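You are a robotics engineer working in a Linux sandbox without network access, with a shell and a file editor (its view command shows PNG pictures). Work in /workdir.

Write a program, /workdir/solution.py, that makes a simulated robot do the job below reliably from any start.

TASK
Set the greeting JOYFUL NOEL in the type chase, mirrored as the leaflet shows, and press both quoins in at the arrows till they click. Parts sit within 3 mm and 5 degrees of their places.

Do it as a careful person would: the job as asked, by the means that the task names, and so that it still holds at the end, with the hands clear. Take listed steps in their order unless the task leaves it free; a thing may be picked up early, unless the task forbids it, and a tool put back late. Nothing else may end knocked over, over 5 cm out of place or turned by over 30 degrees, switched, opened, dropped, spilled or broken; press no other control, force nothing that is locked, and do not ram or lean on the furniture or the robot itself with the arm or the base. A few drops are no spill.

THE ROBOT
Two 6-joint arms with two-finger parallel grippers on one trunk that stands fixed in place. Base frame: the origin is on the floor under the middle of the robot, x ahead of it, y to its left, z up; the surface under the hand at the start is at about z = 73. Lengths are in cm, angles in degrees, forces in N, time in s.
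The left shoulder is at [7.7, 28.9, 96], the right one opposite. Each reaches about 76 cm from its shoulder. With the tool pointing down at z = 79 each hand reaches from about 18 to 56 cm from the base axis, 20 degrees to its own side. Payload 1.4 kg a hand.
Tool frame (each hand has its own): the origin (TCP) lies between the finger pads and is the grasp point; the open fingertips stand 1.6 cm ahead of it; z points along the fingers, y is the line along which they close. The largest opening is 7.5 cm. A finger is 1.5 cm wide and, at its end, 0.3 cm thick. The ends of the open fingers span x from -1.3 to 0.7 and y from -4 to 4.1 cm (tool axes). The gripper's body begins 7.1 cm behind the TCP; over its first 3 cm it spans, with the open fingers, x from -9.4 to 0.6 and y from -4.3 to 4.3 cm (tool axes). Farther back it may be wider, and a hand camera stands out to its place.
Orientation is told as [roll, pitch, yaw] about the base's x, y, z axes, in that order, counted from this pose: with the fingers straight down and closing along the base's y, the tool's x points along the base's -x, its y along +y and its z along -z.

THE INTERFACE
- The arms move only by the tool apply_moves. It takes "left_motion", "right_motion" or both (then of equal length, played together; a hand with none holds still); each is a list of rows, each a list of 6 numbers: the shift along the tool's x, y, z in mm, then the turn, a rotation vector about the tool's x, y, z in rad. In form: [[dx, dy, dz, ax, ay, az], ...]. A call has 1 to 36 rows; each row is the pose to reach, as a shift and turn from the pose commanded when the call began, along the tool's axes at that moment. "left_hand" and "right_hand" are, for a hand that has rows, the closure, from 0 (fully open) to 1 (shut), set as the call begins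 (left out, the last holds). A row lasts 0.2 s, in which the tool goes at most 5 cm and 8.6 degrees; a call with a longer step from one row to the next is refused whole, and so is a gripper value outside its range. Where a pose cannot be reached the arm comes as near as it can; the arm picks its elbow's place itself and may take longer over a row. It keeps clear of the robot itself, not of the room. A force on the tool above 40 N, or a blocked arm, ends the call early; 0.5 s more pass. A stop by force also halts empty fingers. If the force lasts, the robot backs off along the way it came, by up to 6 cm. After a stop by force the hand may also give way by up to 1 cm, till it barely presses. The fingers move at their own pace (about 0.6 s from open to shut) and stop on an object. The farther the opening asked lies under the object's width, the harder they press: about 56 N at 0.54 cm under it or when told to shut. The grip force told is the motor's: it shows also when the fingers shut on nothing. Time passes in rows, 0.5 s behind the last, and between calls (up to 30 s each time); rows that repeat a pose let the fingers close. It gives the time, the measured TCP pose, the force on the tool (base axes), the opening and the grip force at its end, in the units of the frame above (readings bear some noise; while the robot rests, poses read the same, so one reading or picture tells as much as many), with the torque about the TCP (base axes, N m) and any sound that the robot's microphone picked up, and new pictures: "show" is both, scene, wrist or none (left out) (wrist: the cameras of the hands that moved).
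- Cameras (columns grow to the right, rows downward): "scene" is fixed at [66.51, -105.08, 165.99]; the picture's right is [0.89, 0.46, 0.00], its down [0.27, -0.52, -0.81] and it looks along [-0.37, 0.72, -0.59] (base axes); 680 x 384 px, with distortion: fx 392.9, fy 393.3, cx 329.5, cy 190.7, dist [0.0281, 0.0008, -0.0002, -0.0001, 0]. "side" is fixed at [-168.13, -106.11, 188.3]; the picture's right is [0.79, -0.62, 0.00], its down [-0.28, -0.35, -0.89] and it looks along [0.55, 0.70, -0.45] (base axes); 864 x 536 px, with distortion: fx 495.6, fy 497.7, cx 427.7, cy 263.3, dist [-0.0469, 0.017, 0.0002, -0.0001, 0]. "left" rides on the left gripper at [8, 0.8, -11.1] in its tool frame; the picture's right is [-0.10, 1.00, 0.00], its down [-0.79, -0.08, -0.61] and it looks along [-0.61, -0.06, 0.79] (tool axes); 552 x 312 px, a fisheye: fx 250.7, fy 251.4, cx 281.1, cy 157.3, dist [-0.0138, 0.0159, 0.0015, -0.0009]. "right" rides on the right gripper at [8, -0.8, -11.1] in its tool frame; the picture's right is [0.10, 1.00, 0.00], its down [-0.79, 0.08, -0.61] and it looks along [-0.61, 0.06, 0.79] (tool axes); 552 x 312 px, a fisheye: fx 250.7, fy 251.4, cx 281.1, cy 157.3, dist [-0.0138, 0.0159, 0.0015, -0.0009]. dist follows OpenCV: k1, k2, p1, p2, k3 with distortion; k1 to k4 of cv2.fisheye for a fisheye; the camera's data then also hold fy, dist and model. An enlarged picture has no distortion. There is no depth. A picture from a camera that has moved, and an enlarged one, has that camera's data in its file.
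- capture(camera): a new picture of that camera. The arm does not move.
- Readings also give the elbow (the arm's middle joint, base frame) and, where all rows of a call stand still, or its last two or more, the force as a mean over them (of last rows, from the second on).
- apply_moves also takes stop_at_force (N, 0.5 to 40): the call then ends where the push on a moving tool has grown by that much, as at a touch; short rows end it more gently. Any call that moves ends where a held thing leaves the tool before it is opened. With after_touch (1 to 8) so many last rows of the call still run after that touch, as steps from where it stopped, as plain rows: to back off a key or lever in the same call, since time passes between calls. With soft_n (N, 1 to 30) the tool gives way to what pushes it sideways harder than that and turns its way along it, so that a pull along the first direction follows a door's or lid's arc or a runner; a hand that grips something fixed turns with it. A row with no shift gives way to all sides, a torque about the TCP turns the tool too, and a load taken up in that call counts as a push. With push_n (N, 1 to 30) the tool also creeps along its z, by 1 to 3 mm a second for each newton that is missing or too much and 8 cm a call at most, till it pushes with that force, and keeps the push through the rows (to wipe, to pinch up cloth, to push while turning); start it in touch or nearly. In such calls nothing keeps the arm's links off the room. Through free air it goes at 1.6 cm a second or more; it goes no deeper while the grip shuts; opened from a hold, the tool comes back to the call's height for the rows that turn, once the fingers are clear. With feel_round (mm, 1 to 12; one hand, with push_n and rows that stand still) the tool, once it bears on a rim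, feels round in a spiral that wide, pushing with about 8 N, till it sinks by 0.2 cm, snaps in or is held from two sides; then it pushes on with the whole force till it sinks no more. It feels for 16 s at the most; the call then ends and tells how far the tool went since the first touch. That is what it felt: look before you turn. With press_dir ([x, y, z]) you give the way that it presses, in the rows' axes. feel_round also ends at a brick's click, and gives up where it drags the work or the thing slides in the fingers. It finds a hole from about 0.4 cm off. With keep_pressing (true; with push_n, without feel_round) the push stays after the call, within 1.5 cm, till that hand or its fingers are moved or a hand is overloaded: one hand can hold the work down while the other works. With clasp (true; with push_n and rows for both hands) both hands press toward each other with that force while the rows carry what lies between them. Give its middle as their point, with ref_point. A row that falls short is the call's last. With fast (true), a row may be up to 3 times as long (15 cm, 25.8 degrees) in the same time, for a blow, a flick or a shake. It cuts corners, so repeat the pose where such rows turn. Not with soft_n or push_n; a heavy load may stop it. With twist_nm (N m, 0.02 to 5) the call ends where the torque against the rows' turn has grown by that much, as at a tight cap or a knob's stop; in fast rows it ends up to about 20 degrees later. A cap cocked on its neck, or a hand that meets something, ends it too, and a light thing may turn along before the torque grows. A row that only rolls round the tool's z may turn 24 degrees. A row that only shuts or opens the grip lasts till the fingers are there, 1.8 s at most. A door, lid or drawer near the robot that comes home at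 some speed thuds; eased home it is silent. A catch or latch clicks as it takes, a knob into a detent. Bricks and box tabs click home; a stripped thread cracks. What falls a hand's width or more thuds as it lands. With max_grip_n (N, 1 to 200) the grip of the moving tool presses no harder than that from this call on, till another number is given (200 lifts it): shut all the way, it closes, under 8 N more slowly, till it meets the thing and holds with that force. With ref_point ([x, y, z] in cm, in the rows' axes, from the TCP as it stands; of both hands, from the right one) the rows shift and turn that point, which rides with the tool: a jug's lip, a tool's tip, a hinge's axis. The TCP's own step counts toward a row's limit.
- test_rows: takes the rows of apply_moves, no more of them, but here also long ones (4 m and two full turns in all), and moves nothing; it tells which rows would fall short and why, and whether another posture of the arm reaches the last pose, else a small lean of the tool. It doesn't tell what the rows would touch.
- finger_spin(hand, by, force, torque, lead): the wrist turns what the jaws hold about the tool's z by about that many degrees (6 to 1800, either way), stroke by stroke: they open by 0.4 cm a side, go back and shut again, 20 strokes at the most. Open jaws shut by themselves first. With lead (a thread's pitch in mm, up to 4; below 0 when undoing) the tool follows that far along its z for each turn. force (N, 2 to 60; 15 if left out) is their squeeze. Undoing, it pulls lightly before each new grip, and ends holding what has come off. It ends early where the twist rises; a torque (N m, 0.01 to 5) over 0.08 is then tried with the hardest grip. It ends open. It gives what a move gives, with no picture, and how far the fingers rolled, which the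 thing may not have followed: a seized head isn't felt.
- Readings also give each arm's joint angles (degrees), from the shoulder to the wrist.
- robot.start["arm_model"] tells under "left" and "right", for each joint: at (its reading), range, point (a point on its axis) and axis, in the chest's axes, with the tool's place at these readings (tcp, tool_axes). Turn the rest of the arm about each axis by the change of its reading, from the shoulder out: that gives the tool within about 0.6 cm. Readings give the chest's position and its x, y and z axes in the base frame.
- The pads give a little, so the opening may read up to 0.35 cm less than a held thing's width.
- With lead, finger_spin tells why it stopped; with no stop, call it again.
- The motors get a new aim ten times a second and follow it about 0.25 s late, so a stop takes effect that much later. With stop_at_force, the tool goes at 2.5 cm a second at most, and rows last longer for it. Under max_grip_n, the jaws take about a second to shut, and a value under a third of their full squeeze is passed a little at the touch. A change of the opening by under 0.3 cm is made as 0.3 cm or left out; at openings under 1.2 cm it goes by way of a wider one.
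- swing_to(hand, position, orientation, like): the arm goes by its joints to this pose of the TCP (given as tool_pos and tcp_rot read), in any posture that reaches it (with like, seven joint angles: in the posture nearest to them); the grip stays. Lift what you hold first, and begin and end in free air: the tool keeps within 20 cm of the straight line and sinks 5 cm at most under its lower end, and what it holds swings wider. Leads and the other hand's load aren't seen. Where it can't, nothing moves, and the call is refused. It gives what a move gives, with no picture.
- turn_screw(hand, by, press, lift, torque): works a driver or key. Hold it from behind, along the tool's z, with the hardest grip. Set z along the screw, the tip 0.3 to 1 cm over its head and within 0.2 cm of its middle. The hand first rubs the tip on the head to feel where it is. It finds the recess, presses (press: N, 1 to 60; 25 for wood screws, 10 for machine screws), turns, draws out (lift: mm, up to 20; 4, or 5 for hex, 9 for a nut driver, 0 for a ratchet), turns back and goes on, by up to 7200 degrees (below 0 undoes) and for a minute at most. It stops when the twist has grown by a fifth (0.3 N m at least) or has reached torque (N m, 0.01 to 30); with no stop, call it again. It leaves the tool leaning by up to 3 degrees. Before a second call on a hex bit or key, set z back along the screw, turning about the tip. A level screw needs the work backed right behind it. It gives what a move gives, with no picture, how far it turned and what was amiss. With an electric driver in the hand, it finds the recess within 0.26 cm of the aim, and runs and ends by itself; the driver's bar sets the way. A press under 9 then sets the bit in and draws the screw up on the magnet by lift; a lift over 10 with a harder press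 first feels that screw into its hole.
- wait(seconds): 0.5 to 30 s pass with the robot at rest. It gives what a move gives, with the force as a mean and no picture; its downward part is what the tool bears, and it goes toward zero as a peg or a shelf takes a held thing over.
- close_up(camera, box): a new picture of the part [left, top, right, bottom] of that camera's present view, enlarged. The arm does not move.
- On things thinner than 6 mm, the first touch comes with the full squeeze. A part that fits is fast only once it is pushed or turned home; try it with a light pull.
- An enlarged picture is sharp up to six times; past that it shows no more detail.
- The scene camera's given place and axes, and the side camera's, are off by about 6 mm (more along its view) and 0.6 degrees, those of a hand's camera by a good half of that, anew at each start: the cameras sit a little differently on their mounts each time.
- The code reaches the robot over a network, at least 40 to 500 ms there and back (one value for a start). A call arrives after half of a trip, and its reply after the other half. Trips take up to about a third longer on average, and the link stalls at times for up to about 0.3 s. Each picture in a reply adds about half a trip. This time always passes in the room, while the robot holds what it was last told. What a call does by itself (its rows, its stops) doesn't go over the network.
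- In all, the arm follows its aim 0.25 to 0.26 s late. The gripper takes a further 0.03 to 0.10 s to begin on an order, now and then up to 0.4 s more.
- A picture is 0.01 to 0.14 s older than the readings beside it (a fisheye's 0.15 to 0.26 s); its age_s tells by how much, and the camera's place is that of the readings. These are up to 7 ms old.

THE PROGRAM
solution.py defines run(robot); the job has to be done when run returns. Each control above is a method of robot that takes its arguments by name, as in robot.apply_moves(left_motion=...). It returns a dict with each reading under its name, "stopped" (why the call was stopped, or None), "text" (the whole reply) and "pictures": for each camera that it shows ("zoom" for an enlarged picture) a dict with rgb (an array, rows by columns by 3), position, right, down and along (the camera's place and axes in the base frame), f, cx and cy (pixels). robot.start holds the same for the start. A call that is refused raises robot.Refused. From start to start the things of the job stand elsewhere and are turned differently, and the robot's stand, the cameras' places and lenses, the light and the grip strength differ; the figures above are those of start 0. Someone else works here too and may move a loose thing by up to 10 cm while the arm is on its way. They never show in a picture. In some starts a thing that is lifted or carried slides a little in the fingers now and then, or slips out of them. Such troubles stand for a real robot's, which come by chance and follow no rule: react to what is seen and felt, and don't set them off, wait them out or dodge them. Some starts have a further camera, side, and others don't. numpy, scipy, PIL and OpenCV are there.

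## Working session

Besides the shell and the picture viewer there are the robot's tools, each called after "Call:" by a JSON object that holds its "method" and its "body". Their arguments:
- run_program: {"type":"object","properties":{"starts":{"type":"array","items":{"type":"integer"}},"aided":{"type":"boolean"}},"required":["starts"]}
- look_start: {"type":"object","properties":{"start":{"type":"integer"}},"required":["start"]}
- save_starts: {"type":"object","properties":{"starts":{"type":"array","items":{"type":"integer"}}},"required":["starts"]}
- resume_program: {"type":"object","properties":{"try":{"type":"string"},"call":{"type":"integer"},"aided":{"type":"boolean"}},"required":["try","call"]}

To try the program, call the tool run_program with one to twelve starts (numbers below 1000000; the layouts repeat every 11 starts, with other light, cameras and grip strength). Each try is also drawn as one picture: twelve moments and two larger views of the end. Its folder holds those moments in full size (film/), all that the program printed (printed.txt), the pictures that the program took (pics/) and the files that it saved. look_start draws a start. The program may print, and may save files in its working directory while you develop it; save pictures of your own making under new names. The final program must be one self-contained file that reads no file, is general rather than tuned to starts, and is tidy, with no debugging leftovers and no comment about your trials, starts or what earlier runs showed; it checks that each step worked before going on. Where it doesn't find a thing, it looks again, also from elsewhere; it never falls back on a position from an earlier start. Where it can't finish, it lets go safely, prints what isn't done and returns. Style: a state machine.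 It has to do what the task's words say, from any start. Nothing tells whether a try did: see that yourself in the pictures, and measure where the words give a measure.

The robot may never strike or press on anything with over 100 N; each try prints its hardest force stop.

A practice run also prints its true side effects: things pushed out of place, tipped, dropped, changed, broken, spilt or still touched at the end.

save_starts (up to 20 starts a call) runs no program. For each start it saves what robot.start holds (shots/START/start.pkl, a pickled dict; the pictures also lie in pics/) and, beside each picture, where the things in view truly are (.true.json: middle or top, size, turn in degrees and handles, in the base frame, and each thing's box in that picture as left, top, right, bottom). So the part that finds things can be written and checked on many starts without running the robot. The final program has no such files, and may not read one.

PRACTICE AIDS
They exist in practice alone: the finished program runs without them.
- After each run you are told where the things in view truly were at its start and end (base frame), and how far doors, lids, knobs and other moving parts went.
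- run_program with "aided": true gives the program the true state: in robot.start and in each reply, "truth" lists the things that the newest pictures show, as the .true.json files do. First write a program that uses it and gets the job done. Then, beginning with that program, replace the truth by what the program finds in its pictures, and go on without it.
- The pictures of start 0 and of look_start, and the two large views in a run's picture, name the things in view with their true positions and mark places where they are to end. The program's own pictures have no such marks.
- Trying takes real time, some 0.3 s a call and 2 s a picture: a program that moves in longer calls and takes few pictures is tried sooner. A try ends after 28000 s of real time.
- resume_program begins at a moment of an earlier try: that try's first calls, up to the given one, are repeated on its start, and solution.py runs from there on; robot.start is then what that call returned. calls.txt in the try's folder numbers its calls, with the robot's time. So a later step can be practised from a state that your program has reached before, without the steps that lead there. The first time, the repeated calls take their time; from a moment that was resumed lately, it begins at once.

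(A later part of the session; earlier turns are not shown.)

```bash
cd /workdir; ls; wc -l src/*.py; cat src/f_plan.py
```

```text
dev
pics
runs
shots
solution.py
src
src_bak1
src_bak2
src_bak3
src_bak4
src_bak5
src_bak6
src_bak7
src_bak8
start0
   167 src/a_geom.py
   195 src/b_shapes.py
     3 src/build.py
   520 src/c_vision.py
   215 src/d_arm.py
   174 src/e_bench.py
   300 src/f_plan.py
   461 src/g_job.py
   103 src/hooks.py
  2138 total

# ------------------------------------------------------------------------------------ planning

HOVER = 4.5
FINGER_GAP = 0.87        # left between a block and its neighbour for the finger that sets it
RELEASE = 0.5            # how much wider than a part the fingers open in the chase, at least
PITCH_STEP = 5 * DEG
RESTS = np.array([UPRIGHT, *ON_SIDES])
SPOTS = grid((-21.5, -26), np.arange(-28, 29, 8), (TABLE_TOP,))
Pick = namedtuple("Pick", "cost arm part grip hold opening")
Drop = namedtuple("Drop", "cost pose into_slot")


def penalty(room, ample, weight):
    """A cost that grows as the room falls under what is ample, and forbids where there is none."""
    return np.where(room < 0, np.inf, weight * np.maximum(1 - room / ample, 0))


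def tight_penalty(room, ample, weight):
    """The same, where a little too little room is allowed as a last resort."""
    return penalty(np.maximum(room, 0), ample, weight) + 2 * (room < 0) + penalty(room + 0.2, 0.2, 3)


def reach_cost(arm, tcps, slack=0.0):
    qs = arm.model.joints(np.stack([tcps, shift(0, 0, HOVER) @ tcps]), rounds=2)
    shunned = sum(np.abs(qs[0] - q).max(-1) < 12 * DEG for q in arm.shunned)
    return penalty(joint_room(qs).min(0) + slack, 12 * DEG, 0.3) + 0.6 * shunned


def cheapest(costs, extra, batch=100):
    """The least cost and its index, where the extra cost is worked out only as far as needed."""
    order, best = np.argsort(costs, axis=None), (np.inf, None)
    for first in range(0, min(np.isfinite(costs).sum(), 60 * batch), batch):
        index = np.unravel_index(order[first:first + batch], costs.shape)
        if costs[index][0] >= best[0]:
            break
        total = costs[index] + extra(index)
        if total.min() < best[0]:
            best = total.min(), tuple(i[total.argmin()] for i in index)
    return best


def grip_width(shape, grip):
    return 2 * shape.hull.half[np.abs(grip[..., :3, Y]).argmax(-1)]


def tilt_costs(shape):
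    """The steps of pitch by which a part may be let go askew, to fall flat, and their costs."""
    return {k: 0.25 * abs(k) for k in ((-1, 0, 1) if shape is QUOIN else (0,) if shape is RULE else range(-2, 3))}


class Grips:
    """The ways to hold a shape, indexed by closing direction, pitch and place of the fingertips,
    and the poses in which it can be set down on the table, indexed by face, spot and direction."""

    def __init__(self, shape, arms):
        closings = turn(Z, np.array((90, 270) if shape is RULE else (0, 90, 180, 270)) * DEG)
        closings = np.r_[closings, shift(shape.hull.middle) @ turn(X, np.array((90, -90)) * DEG)]
        attitudes = closings[:, None] @ tool_attitude(0, np.arange(-np.pi, np.pi, PITCH_STEP))
        along, aside, depth = grid((0, -2.5, 2.5, -5, 5) if shape is RULE else (0,),
                                   (0,) if shape is RULE else (0.2, 0.7, -0.3),
                                   (0.6, 0.3, 0.0, -0.3, -0.6)).T
        self.poses = (shift(np.outer(along, (0, 1, 0))) @ attitudes[:, :, None]
                      @ shift(np.c_[aside, 0 * depth, depth] - TIP))
        self.widths = grip_width(shape, attitudes[:, 0])
        self.costs = np.array([self.hold_cost(shape, p, w) for p, w in zip(self.poses, self.widths)])
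        rests = shift(-np.outer(lowest_point(shape, RESTS), UP)) @ RESTS
        self.rests = (shift(SPOTS)[:, None] @ turn(Z, np.arange(0, 360, 15) * DEG) @ rests[:, None, None])
        self.rests = self.rests.reshape(len(rests), -1, 4, 4)
        self.ground = np.array([[self.ground_cost(rest @ p, w) for p, w in zip(self.poses, self.widths)]
                                for rest in rests])
        self.reach = np.array([self.reach_table(arm, attitudes @ shift(-TIP)) for arm in arms])

    @staticmethod
    def hold_cost(shape, poses, width):
        """Small pads, long levers and a finger on the printing face make a hold dear."""
        cell, on_face = 0.15, shape.printed and abs(poses[0, 0, Z, Y]) > 0.5
        solid = shape.hull if on_face else shape.solids[0]
        pad = grid(np.arange(FINGER_BACK - cell / 2, -3, -cell), (0,), np.arange(TIP[Z] - cell / 2, -1, -cell))
        pad = pad[pad[:, X] > np.interp(-pad[:, Z], -FINGER[:, 0], FINGER[:, 1])]
        pads = [carry(poses, pad + (0, side * (width / 2 - 0.02), 0)) for side in (1, -1)]
        touching = np.all([(p @ solid.normals.T < solid.offsets).all(-1) for p in pads], 0)
        middle = (np.mean(pads, 0) * touching[..., None]).sum(-2) / np.maximum(touching.sum(-1), 1)[..., None]
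        bulk = gaps(carry(poses, np.array([p for p, _ in HAND_BULK])), [Body(shape.hull, np.eye(4))])
        return (penalty(touching.sum(-1) * cell ** 2 - 0.7, 1.6, 0.8) + penalty(bulk.min(-1) - 0.7, 1, 0)
                + 0.1 * np.linalg.norm(middle, axis=-1) + 1.0 * on_face)

    @staticmethod
    def ground_cost(tcps, width):
        points, room = hand_points(width + 1.5)
        return penalty((carry(tcps, points)[..., Z] - room).min(-1) - 0.05, 0.4, 0.4)

    def reach_table(self, arm, attitudes):
        table = np.full(self.rests.shape[:2] + attitudes.shape[:2], np.inf)
        corners = np.array([(9.1, 0, -10.3), (-9.4, -4.5, -7.1), (-9.4, 4.5, -7.1), (-4.4, 0, -22)])
        for face, rests in enumerate(self.rests):
            usable = np.isfinite(self.ground[face]).any(-1)
            tcps = rests[:, None] @ attitudes[usable]
            room = gaps(carry(tcps, corners), [Body(SLAB, np.eye(4))])
            table[face][:, usable] = reach_cost(arm, tcps) + penalty(room.min(-1) - 1, 2, 0.2)
        return table


class Planner:
    """Finds the cheapest chain of picks, with stops on the table between, that ends in a slot.
    A pick costs 1; tight joints, little room and weak holds cost extra."""

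    def __init__(self, arms, bench):
        self.arms, self.bench, self.tables = arms, bench, {}
        self.slot = self.grips = self.rest_values = self.hold_values = None

    def slot_poses(self):
        """The poses in which the part may be let go in the chase, and their costs."""
        shape, pose = self.slot.shape, self.slot.pose
        gap = FINGER_GAP if shape.name in LETTERS else 0.0
        heights = np.arange(0, 1.3 if shape is QUOIN else 0.6, 0.25)
        spins = turn(Z, np.array((0, np.pi) if shape.two_way else (0,)))
        poses = shift(np.outer(heights, UP) - (0, gap, 0))[:, None] @ pose @ spins
        costs = 0.5 * heights + 4 * np.maximum(heights - 0.5, 0)
        return poses.reshape(-1, 4, 4), np.repeat(costs, len(spins))

    def slot_costs(self, arm, grips, slack=0.0):
        """For each grip the cost of setting the part in the chase in each of the slot's poses."""
        poses, costs = self.slot_poses()
        tcps = poses @ grips[:, None]
        steep = np.arccos(-tcps[..., Z, Z].clip(-1, 1))
        costs = costs + reach_cost(arm, tcps, 15 * DEG * slack) + np.maximum(steep - 30 * DEG, 0)
        widths = np.broadcast_to(grip_width(self.slot.shape, grips)[:, None], costs.shape)
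        bodies = self.bench.obstacles(arm, self.bench.astray(self.slot.shape))
        for width in np.unique(widths):
            some = np.isfinite(costs) & (widths == width)
            room = np.minimum(*[clearance(tcps[some], width + more, bodies) for more in (0, RELEASE)])
            costs[some] += penalty(room + slack, 0.15 + slack, 0.2)
        return costs

    def aim(self, slot):
        """Works out what is still to pay from each hold, and from each pose on the table."""
        self.slot, solid = slot, slot.shape.solids[0]
        if solid not in self.tables:
            self.tables[solid] = Grips(slot.shape, self.arms)
        grips = self.grips = self.tables[solid]
        direct = np.full((len(self.arms),) + grips.costs.shape, np.inf)
        for costs, arm in zip(direct, self.arms):
            some = np.isfinite(grips.costs) & (grips.poses[..., Z, Z] < -0.4)
            costs[some] = self.slot_costs(arm, grips.poses[some]).min(-1)
        spine = np.outer(np.linspace(-1, 1, 5), (0, slot.shape.half[Y], 0))
        others = [Body(SLAB, shift(3, 0, 0))] + self.bench.bodies()
        crowded = penalty(gaps(carry(grips.rests, spine), others).min(-1) - 5.5, 5, 0.4)
        self.hold_values = direct
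        for _ in range(3):
            picks = (grips.ground + grips.costs + self.hold_values[:, None]).min(-1)
            self.rest_values = 1 + crowded + (grips.reach + picks[:, :, None]).min((0, 3, 4))
            drops = (grips.reach + self.rest_values[..., None, None]).min(2)
            drops = (drops[..., None] + grips.ground).min(1)
            self.hold_values = np.min([direct] + [np.roll(drops, k, 2) + cost
                                                  for k, cost in tilt_costs(slot.shape).items()], 0)

    def best_pick(self, part):
        """The best pick of a part. The fingers may meet it askew, and turn it square as they shut."""
        grips, best = self.grips, Pick(np.inf, None, part, None, None, None)
        rolls, yaws = grid((0, -10, 10, -20, 20), (0, -12, 12, -24, 24)).T * DEG
        pose = levelled(part.shape, part.pose)
        for arm, values in zip(self.arms, self.hold_values):
            some = np.isfinite(values + grips.costs) & ((pose @ grips.poses)[..., Z, Z] < -0.1)
            if not some.any():
                continue
            holds = grips.poses[some]
            tcps = (pose @ holds)[:, None]
            pivots = shift(carry(tcps, TIP))
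            level = np.cross(tcps[..., :3, Y], UP)
            skews = Rotation.from_rotvec((unit(level) * rolls[:, None] + UP * yaws[:, None]).reshape(-1, 3))
            tcps = pivots @ frame(skews.as_matrix()).reshape(-1, len(rolls), 4, 4) @ inv(pivots) @ tcps
            costs = 1 + (values + grips.costs)[some][:, None] + 6 * np.abs(rolls) + 3 * np.abs(yaws)
            costs += reach_cost(arm, tcps)
            widths = grip_width(part.shape, holds)

            def room_costs(index):
                return self.opening_costs(arm, part, pose, tcps[index], widths[index[0]])

            cost, index = cheapest(costs, lambda index: room_costs(index)[0].min(0))
            if cost < best.cost:
                room, openings = room_costs(tuple(np.array(index)[:, None]))
                best = Pick(cost, arm, part, inv(pose) @ tcps[index], holds[index[0]],
                            openings[room.argmin(), 0])
        return best

    def still_good(self, pick, tcp):
        """Whether a pick can be made at this TCP pose, now that its part has been seen closely."""
        room = clearance(tcp, pick.opening, self.bench.obstacles(pick.arm, pick.part))
        return room > -0.25 and joint_room(pick.arm.model.joints(tcp)) > -2 * DEG

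    def opening_costs(self, arm, part, pose, tcps, widths):
        """For a few openings, the cost of the room round the fingers as they come down."""
        openings = np.minimum(widths + np.array([0.6, 1.2, 2.2, 3.4])[:, None], MAX_OPENING)
        costs = np.zeros(openings.shape)
        way = shift(approach(tcps) * np.array([0, 1.5])[:, None, None]) @ tcps
        for opening in np.unique(openings):
            some, which = np.nonzero(openings == opening)
            around = clearance(way[:, which], opening, self.bench.obstacles(arm, part)).min(0)
            astride = clearance(way[:, which], opening, [Body(part.shape.hull, pose)]).min(0)
            costs[some, which] = tight_penalty(around, 0.45, 0.5) + tight_penalty(astride - 0.2, 0.65, 0.3)
        return costs, openings

    def best_drop(self, arm, hold, into_slot=True):
        """Where to put the part that the arm holds with this TCP pose in the part's frame: in
        its slot, else on a face that suits the next pick, else anyhow."""
        shape, costs = self.slot.shape, self.slot_costs(arm, hold[None], slack=0.15)[0]
        if into_slot and np.isfinite(costs.min()):
            return Drop(costs.min(), self.slot_poses()[0][costs.argmin()], True)
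        steps, extra = zip(*tilt_costs(shape).items())
        tilts = frame(Rotation.from_rotvec(np.outer(steps, hold[:3, Y]) * PITCH_STEP).as_matrix())
        drop = self.table_drop(arm, hold, self.grips.rests[:, :, None] @ tilts,
                               np.minimum(self.rest_values, 12)[..., None] + extra)
        if drop.pose is None:
            attitudes = tool_attitude(*grid(np.arange(0, 360, 30), np.arange(-30, 51, 5)).T * DEG) @ inv(hold)
            poses = shift(SPOTS)[:, None] @ frame(attitudes[:, :3, :3])
            drop = self.table_drop(arm, hold, poses, 5 * lean_of(poses) - poses[..., Z, Z], 1.5)
        return drop

    def table_drop(self, arm, hold, poses, costs, most_fall=0.0):
        shape = self.slot.shape
        poses = shift((TABLE_TOP - lowest_point(shape, poses))[..., None] * UP) @ poses
        fall = np.clip(TABLE_TOP + 0.8 - carry(poses @ hold, TIP)[..., Z], 0, most_fall)
        poses = shift(fall[..., None] * UP) @ poses
        opening, bodies = grip_width(shape, hold) + 1.5, self.bench.obstacles(arm)

        def room_costs(index):
            around = gaps(carry(poses[index], shape_points(shape)), self.bench.bodies()).min(-1)
            hand = clearance(poses[index] @ hold, opening, bodies)
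            return penalty(hand + 0.25, 0.65, 0.6) + penalty(around - 1, 1, 0.2)

        cost, index = cheapest(costs + fall + reach_cost(arm, poses @ hold, 2 * DEG), room_costs)
        return Drop(cost, None if index is None else poses[index], False)

    def way_in(self, arm, hold, goal):
        """TCP poses that lead the held part from over its channel to just past the goal. Its place
        is least sure along the camera's line of sight, so where the channel has a wall that way,
        one lower edge is dipped in first and slid up to the wall, and the part is righted there."""
        shape, tcp = self.slot.shape, goal @ hold
        on_rim = shift(0, 0, CHASE_TOP - lowest_point(shape, goal)) @ goal
        sight = np.cross(tcp[:3, Y].round(), UP)
        ways = sorted((sight, -sight), key=lambda way: -way @ tcp[:3, Z])
        for way in ways if shape is RULE or shape is not QUOIN and sight[X] else ():
            half = np.abs(way @ goal[:3, :3]) @ shape.half
            edge = shift(on_rim[:3, 3] + half * way - shape.half * UP)
            tilt = from_step(np.r_[0, 0, 0, np.cross(UP, way) * (0.3 / half + 1.5 * DEG)])
            steps = np.outer((-0.55, -0.55, 0.45, 0.45, 0.15), way) + np.outer((0.45, -0.5, -0.5, -0.5, -0.5), UP)
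            tcps = shift(steps) @ np.array([edge @ tilt @ inv(edge) @ on_rim] * 3 + [on_rim, goal]) @ hold
            room = clearance(tcps[:3], grip_width(shape, hold), self.bench.obstacles(arm))
            if room.min() > -0.1 and joint_room(arm.model.joints(tcps)).min() > -2 * DEG:
                return tcps
        return shift([(0, 0, 0.45), (0, 0.25 * (shape is QUOIN), -0.5)]) @ np.array([on_rim, goal]) @ hold

    def release(self, arm, hold):
        """The opening with which to let go in the chase: wide where there is room, lest a finger
        drag the part up again."""
        openings = grip_width(self.slot.shape, hold) + np.array([1.6, 1.1, RELEASE])
        room = np.array([clearance(arm.tcp, opening, self.bench.obstacles(arm)) for opening in openings])
        return openings[np.argmax(room > min(room[-1], 0) - 0.02)]

    def best_poke(self, part, point, force, opening=0.0):
        """The arm and TCP pose with which the fingertips best stand at the point, beside or on a
        part, and push with that force."""
        yaw, pitch = grid((0, 180), np.arange(-30, 51, 5)).T * DEG
        attitudes = tool_attitude(yaw, pitch)
        corners = carry(attitudes, [(FINGER_BACK, 0, TIP[Z]), (FINGER[0, 1], 0, TIP[Z])])
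        towards_back = np.clip(pitch / (20 * DEG), -1, 1)[:, None]
        lowest = corners.mean(1) + towards_back * (corners[:, 0] - corners[:, 1]) / 2
        lowest[:, Z] = corners[..., Z].min(1)
        tcps, choices = shift(point - lowest) @ attitudes, []
        for arm in self.arms:
            room = clearance(tcps, opening, self.bench.obstacles(arm, part))
            costs = reach_cost(arm, tcps) + penalty(room + 0.2, 0.3, 0.5)
            for k in np.flatnonzero(np.isfinite(costs)):
                q = arm.model.joints(tcps[k])
                aim = arm.pushing(q, force)
                cost = costs[k] + 2 * np.abs(aim - q).max() + 0.15 * np.abs(q - arm.q).max() + 0.5 * abs(pitch[k])
                choices.append((cost + penalty(joint_room(aim), DEG, 0), arm, tcps[k]))
        return min(choices, key=lambda choice: choice[0], default=(np.inf, None, None))


def above(tcp, height=HOVER):
    return shift(approach(tcp) * height) @ tcp


def approach(tcps):
    """The way, square to the closing direction and as upright as may be, by which a hand leaves."""
    closing = tcps[..., :3, Y]
    return unit(UP - closing * closing[..., Z:])


def levelled(shape, pose, ground=True, limit=5 * DEG):
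    """A measured pose, made level if it nearly is, and then set on the ground."""
    if lean_of(pose) < limit * (0.4 if shape is RULE else 1):
        axis = pose[:3, np.abs(pose[Z, :3]).argmax()]
        normal = np.cross(axis * np.sign(axis[Z]), UP)
        pose = frame(Rotation.from_rotvec(unit(normal) * lean_of(pose)).as_matrix() @ pose[:3, :3], pose[:3, 3])
    points = carry(pose, shape_points(shape))
    sunk = (ground_height(points) - points[:, Z]).max()
    return shift(0, 0, sunk if ground and abs(sunk) < 0.6 and lean_of(pose) < DEG else 0) @ pose
```

```bash
cd /workdir; cat src/g_job.py
```

```text
# ------------------------------------------------------------------------------------- the job

FIRST_GUESS = shift(55, 0, 74)
PARKED = np.array([55, 15, 85, 65, 0, 0]) * DEG
SET_DOUBT = (0.05, 1, 0.5, 0.1, 0.1, 0.03)
PRESS_FORCES, PRESS_OPENING = (12, 17, 22, 28, 34), 0.7
MOST_PICKS, MOST_POKES = 12, 5
HOPS = ((0, 0, 0), (-0.22, 0, 0), (0.22, 0, 0), (0, 0.25, 1), (0, -0.25, -1), (-0.45, 0, 0), (0.45, 0, 0))

# Where to look for parts on the left of the bench: x, y, bearing and slant of the line of sight.
SURVEY = [(-13, 6, 0, 32), (-12, 26, 10, 32), (-8, 33, -80, 32), (6, 28, -20, 32), (10, 14, -30, 32),
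          (-12, 18, -70, 32)]
SEARCH = [(x, y, bearing, 48) for bearing in (0, -80, 80, 180) for x in (-17, -4, 9, -28)
          for y in (0, 14, 28, 42)]
ALL_ROUND = [(0, 20), (80, 45), (-80, 45), (180, 45), (0, 45), (40, 30), (-40, 30)]


class Eyes:
    """Moves the arms from view to view, one at a time, and keeps the bench's record."""

    def __init__(self, robot):
        self.bench, self.active = Bench(), None
        self.arms = [Arm(robot, name, FIRST_GUESS) for name in ("left", "right")]

    def travel(self, arm, goal, opening=None, load=None):
        if self.active not in (arm, None):
            self.park(self.active)
        self.active, arm.droop = arm, 0.5 * arm.droop
        width = max(arm.opening, opening or 0)
        arm.move(route(arm, goal, self.bench.obstacles(arm), width, load), opening=opening, pause=2)

    def park(self, arm):
        self.travel(arm, PARKED * (arm.side, 1, 1, 1, 1, 1))
        self.active = None

    def find_fingers(self, arm):
        for swing in (25, 0, 45, -20):
            self.travel(arm, np.array([swing * arm.side, 12, 122, 62, 0, 0]) * DEG, MAX_OPENING)
            view = View(arm.picture(arm.box_around(TIP, 88)), arm.read_mount, [])
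            mount = locate_camera(view, arm.opening)
            if mount is not None:
                arm.mount = mount
                return True
        return False

    def find_chase(self, arm):
        for x, y in ((0, 0), (0, 12), (0, -12), (-12, 0), (-12, 20), (-12, -20), (8, 20), (8, -20)):
            goal = viewpoint(arm, np.array([x, y, 0]), self.bench.obstacles(arm), reach=34)[1]
            if goal is not None:
                self.travel(arm, goal)
                view = arm.look()
                chase = search_chase(view)
                if chase:
                    arm.learn(view, chase)
                    return True
        return False

    def calibrate(self, arm):
        views = []
        for _ in range(9):
            qs, sights = viewpoints(arm, np.zeros(3), self.bench.obstacles(arm))
            qs = qs[(np.linalg.norm(sights, axis=1) > 20) & (unit(sights)[:, Z] < -0.6)]
            known = np.array([sight.q for sight in arm.model.sights] + [q for q, _ in views])
            novelty = np.linalg.norm((qs[:, None] - known) * (1, 1, 1, 1, 1, 0.5), axis=2).min(1)
            self.travel(arm, qs[np.abs(novelty - 0.5 * len(arm.model.sights)).argmin()], MAX_OPENING)
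            view = arm.look()
            self.sight_chase(arm, view)
            views.append((arm.q, view))
            if len(arm.model.sights) >= 6:
                break
        for q, view in views:
            view.eye = arm.model.pose(q) @ arm.mount
            self.bench.update(view)
        return len(arm.model.sights) >= 4

    def sight_chase(self, arm, view, in_hand=()):
        """Lets the arm learn from the chase, where enough of it shows from high enough."""
        if unit(view.eye[:3, 3])[Z] < 0.33:
            return
        bodies = self.bench.bodies() + list(in_hand)
        first, others = fit_chase(view, np.eye(4), bodies), []
        if first.score < 0.75 and first.in_view > 0.25:
            others += [fit_chase(view, shift(0, y, 0), bodies) for y in (-0.7, 0.7)]
        if first.score < 0.7 and first.in_view > 0.4:
            others.append(catch_chase(view, np.eye(4), bodies, 4 * DEG))
        chase = max([first] + others, key=lambda fit: fit.score + 0.08 * (fit is first))
        if chase.score > (0.55 if len(arm.model.sights) < 6 else 0.45) and chase.in_view > 0.25:
            arm.learn(view, chase)

    def look_at(self, target, bearings, slant, reach, half=None):
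        """A view of the target by the arm that has the best one; None if neither has any."""
        choices = [(*viewpoint(arm, target, self.bench.obstacles(arm), bearings, slant, reach), arm)
                   for arm in self.arms]
        _, goal, arm = min(choices, key=lambda choice: choice[0] + 1.5 * (choice[2] is not self.active))
        if goal is None:
            return None
        self.travel(arm, goal, MAX_OPENING)
        view = arm.look(arm.box_around(carry(inv(arm.tcp), target), half) if half else WIDE_BOX)
        self.sight_chase(arm, view)
        return view

    def scan(self, x, y, bearing, slant):
        view = self.look_at(np.array([x, y, 0.0]), [bearing * DEG], slant * DEG, 27)
        if view:
            self.bench.update(view)
        return view


class Job(Eyes):
    """The state machine. Each state is a method that returns the next one."""

    def __init__(self, robot):
        super().__init__(robot)
        self.planner = Planner(self.arms, self.bench)
        self.slot = self.part = self.pick = self.hold = self.drop = self.sought = None
        self.picks = self.pokes = self.presses = self.setbacks = 0
        self.unready, self.undone, self.clicks = list(self.arms), list(FORME), 0
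        self.places = []
        self.tour = [(x, y * side, bearing * side, slant) for side in (-1, 1) for x, y, bearing, slant in SURVEY]
        self.plan_search()

    def run(self):
        state = self.begin
        while state:
            try:
                state = state()
            except Interrupted:
                state = self.recover

    def begin(self):
        for arm in self.arms:
            arm.anchor(1.0)
            self.park(arm)
        return self.get_ready

    def get_ready(self):
        """Finds the chase with each arm and learns the arm's errors; an arm that fails stays parked."""
        while self.unready:
            arm = self.unready[0]
            if not (self.find_fingers(arm) and self.find_chase(arm) and self.calibrate(arm)):
                self.park(arm)
                self.arms.remove(arm)
            self.unready.pop(0)
        return self.survey if self.arms else self.finish

    def survey(self):
        while self.tour:
            self.scan(*self.tour.pop(0))
        return self.search

    def plan_search(self, near=None):
        self.sought = self.slot
        self.places = [(x, y * side, bearing * side, slant) for x, y, bearing, slant in SEARCH
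                       for side in (1, -1) if y or side > 0]
        if near is not None:
            self.places.sort(key=lambda place: np.hypot(*(near[:2] - place[:2])))
            self.places[:0] = [(*near[:2], bearing, slant) for bearing, slant in ALL_ROUND]

    def search(self):
        """Looks from place after place till every part is accounted for. The part that is wanted
        now may lie on its face, if the first looks don't show it."""
        looks = 0
        while self.bench.missing() and self.places:
            x, y, bearing, slant = self.places.pop(0)
            view, looks = self.scan(x, y, bearing, slant), looks + 1
            wanted = self.slot and self.slot.shape
            if view and looks > 4 and wanted in self.bench.missing() and wanted.printed:
                self.bench.seek_blank(view, wanted, np.array([x, y, 0.0]))
        return self.choose

    def choose(self):
        """Chooses a part for the next slot, and the way to take it. One astray in the chase comes first."""
        if not self.undone:
            return self.finish
        slot = self.undone[0]
        if slot is not self.slot:
            self.slot, self.picks, self.clicks = slot, 0, sum(arm.clicks for arm in self.arms)
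        astray = self.bench.astray(slot.shape)
        parts = [astray] if astray else self.bench.loose(slot.shape)
        if not parts and self.sought is not slot:
            self.plan_search()
            return self.search
        if not parts or self.picks >= MOST_PICKS:
            return self.finish
        self.planner.aim(slot)
        self.pick = min(map(self.planner.best_pick, parts), key=lambda pick: pick.cost + pick.part.failures)
        self.part = self.pick.part
        if not self.part.inspected and (self.part.doubtful or self.pick.arm is None):
            return self.inspect
        return self.take if self.pick.arm else self.finish

    def inspect(self):
        """Takes a close look at the chosen part: at its letter, or along the quoin at its taper."""
        part = self.part
        way = part.pose[:3, Y] if part.shape is QUOIN else -part.pose[:3, Z]
        bearing = np.arctan2(way[Y], way[X])
        bearings = [bearing, bearing + np.pi] if part.shape is QUOIN else [bearing] if way[Z] > -0.7 else None
        view = self.look_at(part.pose[:3, 3], bearings, (40 if bearings else 20) * DEG, 21,
                            120 if part.shape is RULE else 70)
        part.inspected = True
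        if view:
            part.certainty = 0.13
            self.bench.update(view, part)
            part.legible |= faces(view, part.pose)
        if part in self.bench.parts and part.certainty > 0.13 or not view:
            return self.choose
        return self.lost

    def lost(self):
        self.bench.remove(self.part)
        self.plan_search(self.part.pose[:3, 3])
        self.picks += 1
        return self.search

    def take(self):
        arm, part, shape = self.pick.arm, self.part, self.part.shape
        expected = levelled(shape, part.pose)
        self.picks, self.setbacks = self.picks + 1, 0
        self.travel(arm, arm.model.joints(above(expected @ self.pick.grip)), MAX_OPENING)
        view = arm.look(arm.box_around(carry(inv(arm.tcp), part.pose[:3, 3]), 140 if shape is RULE else 100))
        fit = track(view, shape, expected, self.bench.bodies(part) + BARS)
        self.bench.update(view)
        if fit.score < GOOD_FIT or part not in self.bench.parts:
            return self.inspect
        part.pose = fit.pose
        tcp = levelled(shape, fit.pose, False) @ self.pick.grip
        if not self.planner.still_good(self.pick, tcp):
            return self.choose
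        arm.settle(above(tcp, 2.5), 0.35, self.pick.opening)
        arm.settle(tcp)
        arm.grip(0)
        self.hold = self.pick.hold @ shift((inv(tcp) @ arm.tcp)[:3, 3] * (1, 0, 1))
        if not self.holding():
            part.failures += 1
            arm.shunned.append(arm.q)
            self.let_go(self.pick.opening)
            return self.inspect
        self.bench.remove(part)
        arm.slide(shift(0, 0, HOVER) @ arm.tcp, pace=1.5)
        return self.carry

    def holding(self):
        return self.hold is not None and -0.45 < self.active.opening - grip_width(self.part.shape, self.hold) < 0.3

    def let_go(self, opening):
        arm, self.hold = self.active, None
        arm.grip(opening)
        arm.slide(above(arm.tcp), pace=1.5)

    def carry(self):
        """Brings the part over the place where it is to go, and sees how it sits in the fingers."""
        arm, shape = self.active, self.part.shape
        for _ in range(3):
            self.drop = self.planner.best_drop(arm, self.hold, self.part.legible and self.setbacks < 2)
            if self.drop.pose is None or self.setbacks > 6:
                return self.finish
            load = carry(inv(self.hold), shape_points(shape))
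            tcp = shift(0, 0, 3.3 - lowest_point(shape, self.drop.pose)) @ self.drop.pose @ self.hold
            self.travel(arm, arm.model.joints(tcp), load=load)
            if not self.holding():
                return self.recover
            before = self.hold
            if not self.see_hold() and self.drop.into_slot and self.picks < MOST_PICKS / 2:
                self.setbacks += 1
                return self.carry
            if self.drop.into_slot:
                view = arm.look(arm.box_around(load.mean(0), 120))
                self.sight_chase(arm, view, [Body(shape.hull, arm.tcp @ inv(self.hold))])
                anew = self.planner.best_drop(arm, self.hold)
                if anew.into_slot and distance(anew.pose, self.drop.pose)[1] < DEG:
                    self.drop = anew
            length, angle = distance(before, self.hold)
            if length < 0.5 and angle < 6 * DEG:
                break
        return self.insert if self.drop.into_slot else self.put_down

    def see_hold(self):
        """Measures the hold; false where the part doesn't show square between the fingers."""
        arm, shape, seat = self.active, self.part.shape, inv(self.hold)
        view = arm.look(arm.box_around(seat[:3, 3], 120 if shape is RULE else 64))
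        view.eye = arm.mount
        fit = fit_held(view, shape, seat)
        if fit.score > 2.5:
            self.hold = inv(fit.pose)
        return fit.score > 2.5

    def put_down(self):
        arm, part = self.active, self.part
        tcp = self.drop.pose @ self.hold
        arm.settle(shift(0, 0, 1.0) @ tcp, 0.3)
        arm.slide(shift(0, 0, -0.4) @ tcp, pace=0.6)
        arm.move([arm.q])
        part.pose, part.certainty = levelled(part.shape, arm.tcp @ inv(self.hold), True, 15 * DEG), 0.6
        part.inspected &= part.legible
        self.bench.parts.append(part)
        self.let_go(min(grip_width(part.shape, self.hold) + 1.5, MAX_OPENING))
        return self.choose

    def insert(self):
        """Lowers the part into its channel, trying a little to the side where it doesn't sink."""
        arm, shape, goal = self.active, self.part.shape, self.drop.pose
        sunk = max(CHASE_TOP - 0.55, lowest_point(shape, goal) + 0.3)
        for x, y, yaw in HOPS:
            over, *down = self.planner.way_in(arm, self.hold, shift(x, y, 0) @ goal @ turn(Z, yaw * DEG))
            arm.settle(over, 0.2)
            arm.slide(*down, pace=0.4)
            if carry(arm.tcp @ inv(self.hold), -UP * shape.half)[Z] < sunk:
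                break
            arm.slide(shift(0, 0, 0.8) @ arm.tcp)
        else:
            arm.slide(shift(0, 0, 1.5) @ arm.tcp)
            self.setbacks += 1
            return self.carry
        arm.move([arm.q])
        opening = self.planner.release(arm, self.hold)
        self.enter(goal)
        self.let_go(opening)
        return self.nudge if shape.name in LETTERS else self.check

    def enter(self, pose):
        """Records the part as standing in its slot's channel, level with that pose."""
        self.part.pose = shift(0, pose[Y, 3] - self.slot.pose[Y, 3], 0) @ self.slot.pose
        self.part.slot, self.pokes, self.presses = self.slot, 0, 0
        self.bench.parts.append(self.part)

    def nudge(self):
        """Pushes the newest part along its row against its neighbour, with shut fingertips."""
        part, self.pokes = self.part, self.pokes + 1
        side, set_side = (carry(pose, part.shape.corners)[:, Y].min() for pose in (part.pose, self.slot.pose))
        point = np.array([self.slot.pose[X, 3], side - 0.75, CHASE_TOP + 0.2])
        _, arm, tcp = self.planner.best_poke(part, point, (0, 2, 0))
        if arm is None:
            return self.finish
        self.travel(arm, arm.model.joints(above(tcp, 2.5)), 0)
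        arm.settle(tcp)
        home = shift(0, 0.4 + set_side - side, 0) @ tcp
        pushing = arm.pushing(arm.model.joints(home), (0, 1.0 + 0.5 * self.pokes, 0)) + arm.droop
        arm.send(arm.aims_along(arm.line(home), 0.4) + [pushing] * 2)
        arm.slide(shift(0, -0.6, 0) @ home, shift(0, -0.6, 3) @ home)
        part.pose = self.slot.pose
        return self.check

    def press(self):
        """Presses on the middle of the part's top: a quoin harder and harder till it clicks. The
        fingertips stand a little apart, so that the quoin can't tip over on its narrow foot."""
        part, self.pokes = self.part, self.pokes + 1
        forces = PRESS_FORCES if part.shape is QUOIN else (6,)
        top = carry(part.pose, UP * (part.shape.hull.middle + part.shape.hull.half))
        top[Y] = min(top[Y], self.slot.pose[Y, 3]) + (0, -0.25, 0.2)[self.presses % 3]
        self.presses += 1
        _, arm, tcp = self.planner.best_poke(part, top, (0, 0, -max(forces)), PRESS_OPENING)
        if arm is None:
            return self.finish
        self.travel(arm, arm.model.joints(above(tcp, 2.5)), PRESS_OPENING)
        arm.settle(above(tcp, 0.6), 0.2)
        arm.slide(above(tcp, -0.4), pace=0.4)
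        touch = arm.q
        for force in forces:
            arm.ramp(arm.pushing(touch, (0, 0, -force)) + arm.droop)
            if self.locked():
                break
        arm.ramp(touch + arm.droop)
        arm.slide(above(arm.tcp, 3))
        return self.check

    def measure(self, view, part):
        """The pose of a part in the chase, whose walls fix its x; None if it doesn't show there."""
        bodies = self.bench.bodies(part) + BARS
        fit = track(view, part.shape, part.pose, bodies, SET_DOUBT)
        if fit.score < 0.7:
            tipped = shift(part.pose[:3, 3] - (0, 0.2, 0)) @ turn(X, 25 * DEG) @ frame(part.slot.pose[:3, :3])
            fit = max(fit, track(view, part.shape, tipped, bodies, SET_DOUBT), key=credit)
        ray = fit.pose[:3, 3] - view.eye[:3, 3]
        along = (part.slot.pose[X, 3] - fit.pose[X, 3]) / max(ray[X], 5)
        return shift(along * ray) @ fit.pose if fit.score > 0.3 else None

    def check(self):
        """Measures the newest part against its place, from the near side so that its height shows."""
        part, slot, shape = self.part, self.slot, self.part.shape
        if self.locked():
            return self.accept
        for bearing in (0, 25, -25):
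            view = self.look_at(slot.pose[:3, 3] * (0.8, 0.7, 1), [bearing * DEG], 45 * DEG, 24, 100)
            pose = view and self.measure(view, part)
            if pose is not None:
                break
        else:
            return self.reject
        part.pose, (_, short, proud), lean = pose, (pose - slot.pose)[:3, 3] * (1, -1, 1), lean_of(pose)
        if self.pokes >= MOST_POKES:
            return self.reject
        if shape is QUOIN and (short > 0.35 or 12 * DEG < -np.arcsin(pose[Y, Z]) < 50 * DEG):
            return self.nudge
        if shape is QUOIN:
            return self.press if proud < (0.4 if self.presses else 0.6) and lean < 15 * DEG else self.reject
        if proud > 0.25 or lean > 5 * DEG:
            return self.reject if self.presses else self.press
        if short > 0.15 and shape is not RULE:
            return self.nudge
        return self.accept

    def accept(self):
        self.part.pose = self.undone.pop(0).pose
        return self.choose

    def reject(self):
        """Counts the newest part as loose again, so that it is taken out and set anew."""
        self.part.slot = None
        return self.inspect

    def locked(self):
        """Whether the newest part is a quoin that has clicked."""
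        return self.slot.shape is QUOIN and sum(arm.clicks for arm in self.arms) > self.clicks

    def recover(self):
        """Gets clear after a motion was cut short or a part left the fingers."""
        arm = self.active
        self.picks += not self.holding()
        self.setbacks += 1
        if self.picks + self.setbacks > 2 * MOST_PICKS:
            return self.finish
        arm.shunned.append(arm.q)
        arm.move([raised(arm.q, 3)], pace=1.5)
        if self.hold is not None:
            return self.carry if self.holding() else self.dropped
        return self.check if self.part and self.part.slot is self.undone[0] else self.get_ready

    def dropped(self):
        """A part that has left the fingers is looked for under them, first in its channel."""
        pose, self.hold = self.active.tcp @ inv(self.hold), None
        self.bench.remove(self.part)
        self.part.pose, self.part.slot = pose, None
        if np.hypot(*(pose - self.slot.pose)[:2, 3]) < 2 and pose[Z, Z] > 0.9:
            self.enter(pose)
            return self.check
        return self.lost

    def finish(self):
        arm = self.active
        with contextlib.suppress(Interrupted):
            if self.holding():
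                self.lower()
                self.let_go(min(arm.opening + 1, MAX_OPENING))
        with contextlib.suppress(Interrupted):
            if arm:
                self.park(arm)
        undone = ", ".join(f"{slot.shape.name} ({slot.row} row)" for slot in self.undone)
        print("Not done: " + undone if undone else "The forme is set and locked.")

    def lower(self):
        """Brings the held part straight down to whatever lies under it."""
        arm = self.active
        tcps = shift(np.outer(np.arange(0, 30, 0.2), -UP)) @ arm.tcp
        load = carry(inv(self.hold), shape_points(self.part.shape))
        free = clearance(tcps, arm.opening, self.bench.obstacles(arm), load) > 0
        arm.slide(tcps[np.argmin(free & (joint_room(arm.model.joints(tcps)) > 0))])


def run(robot):
    Job(robot).run()
```

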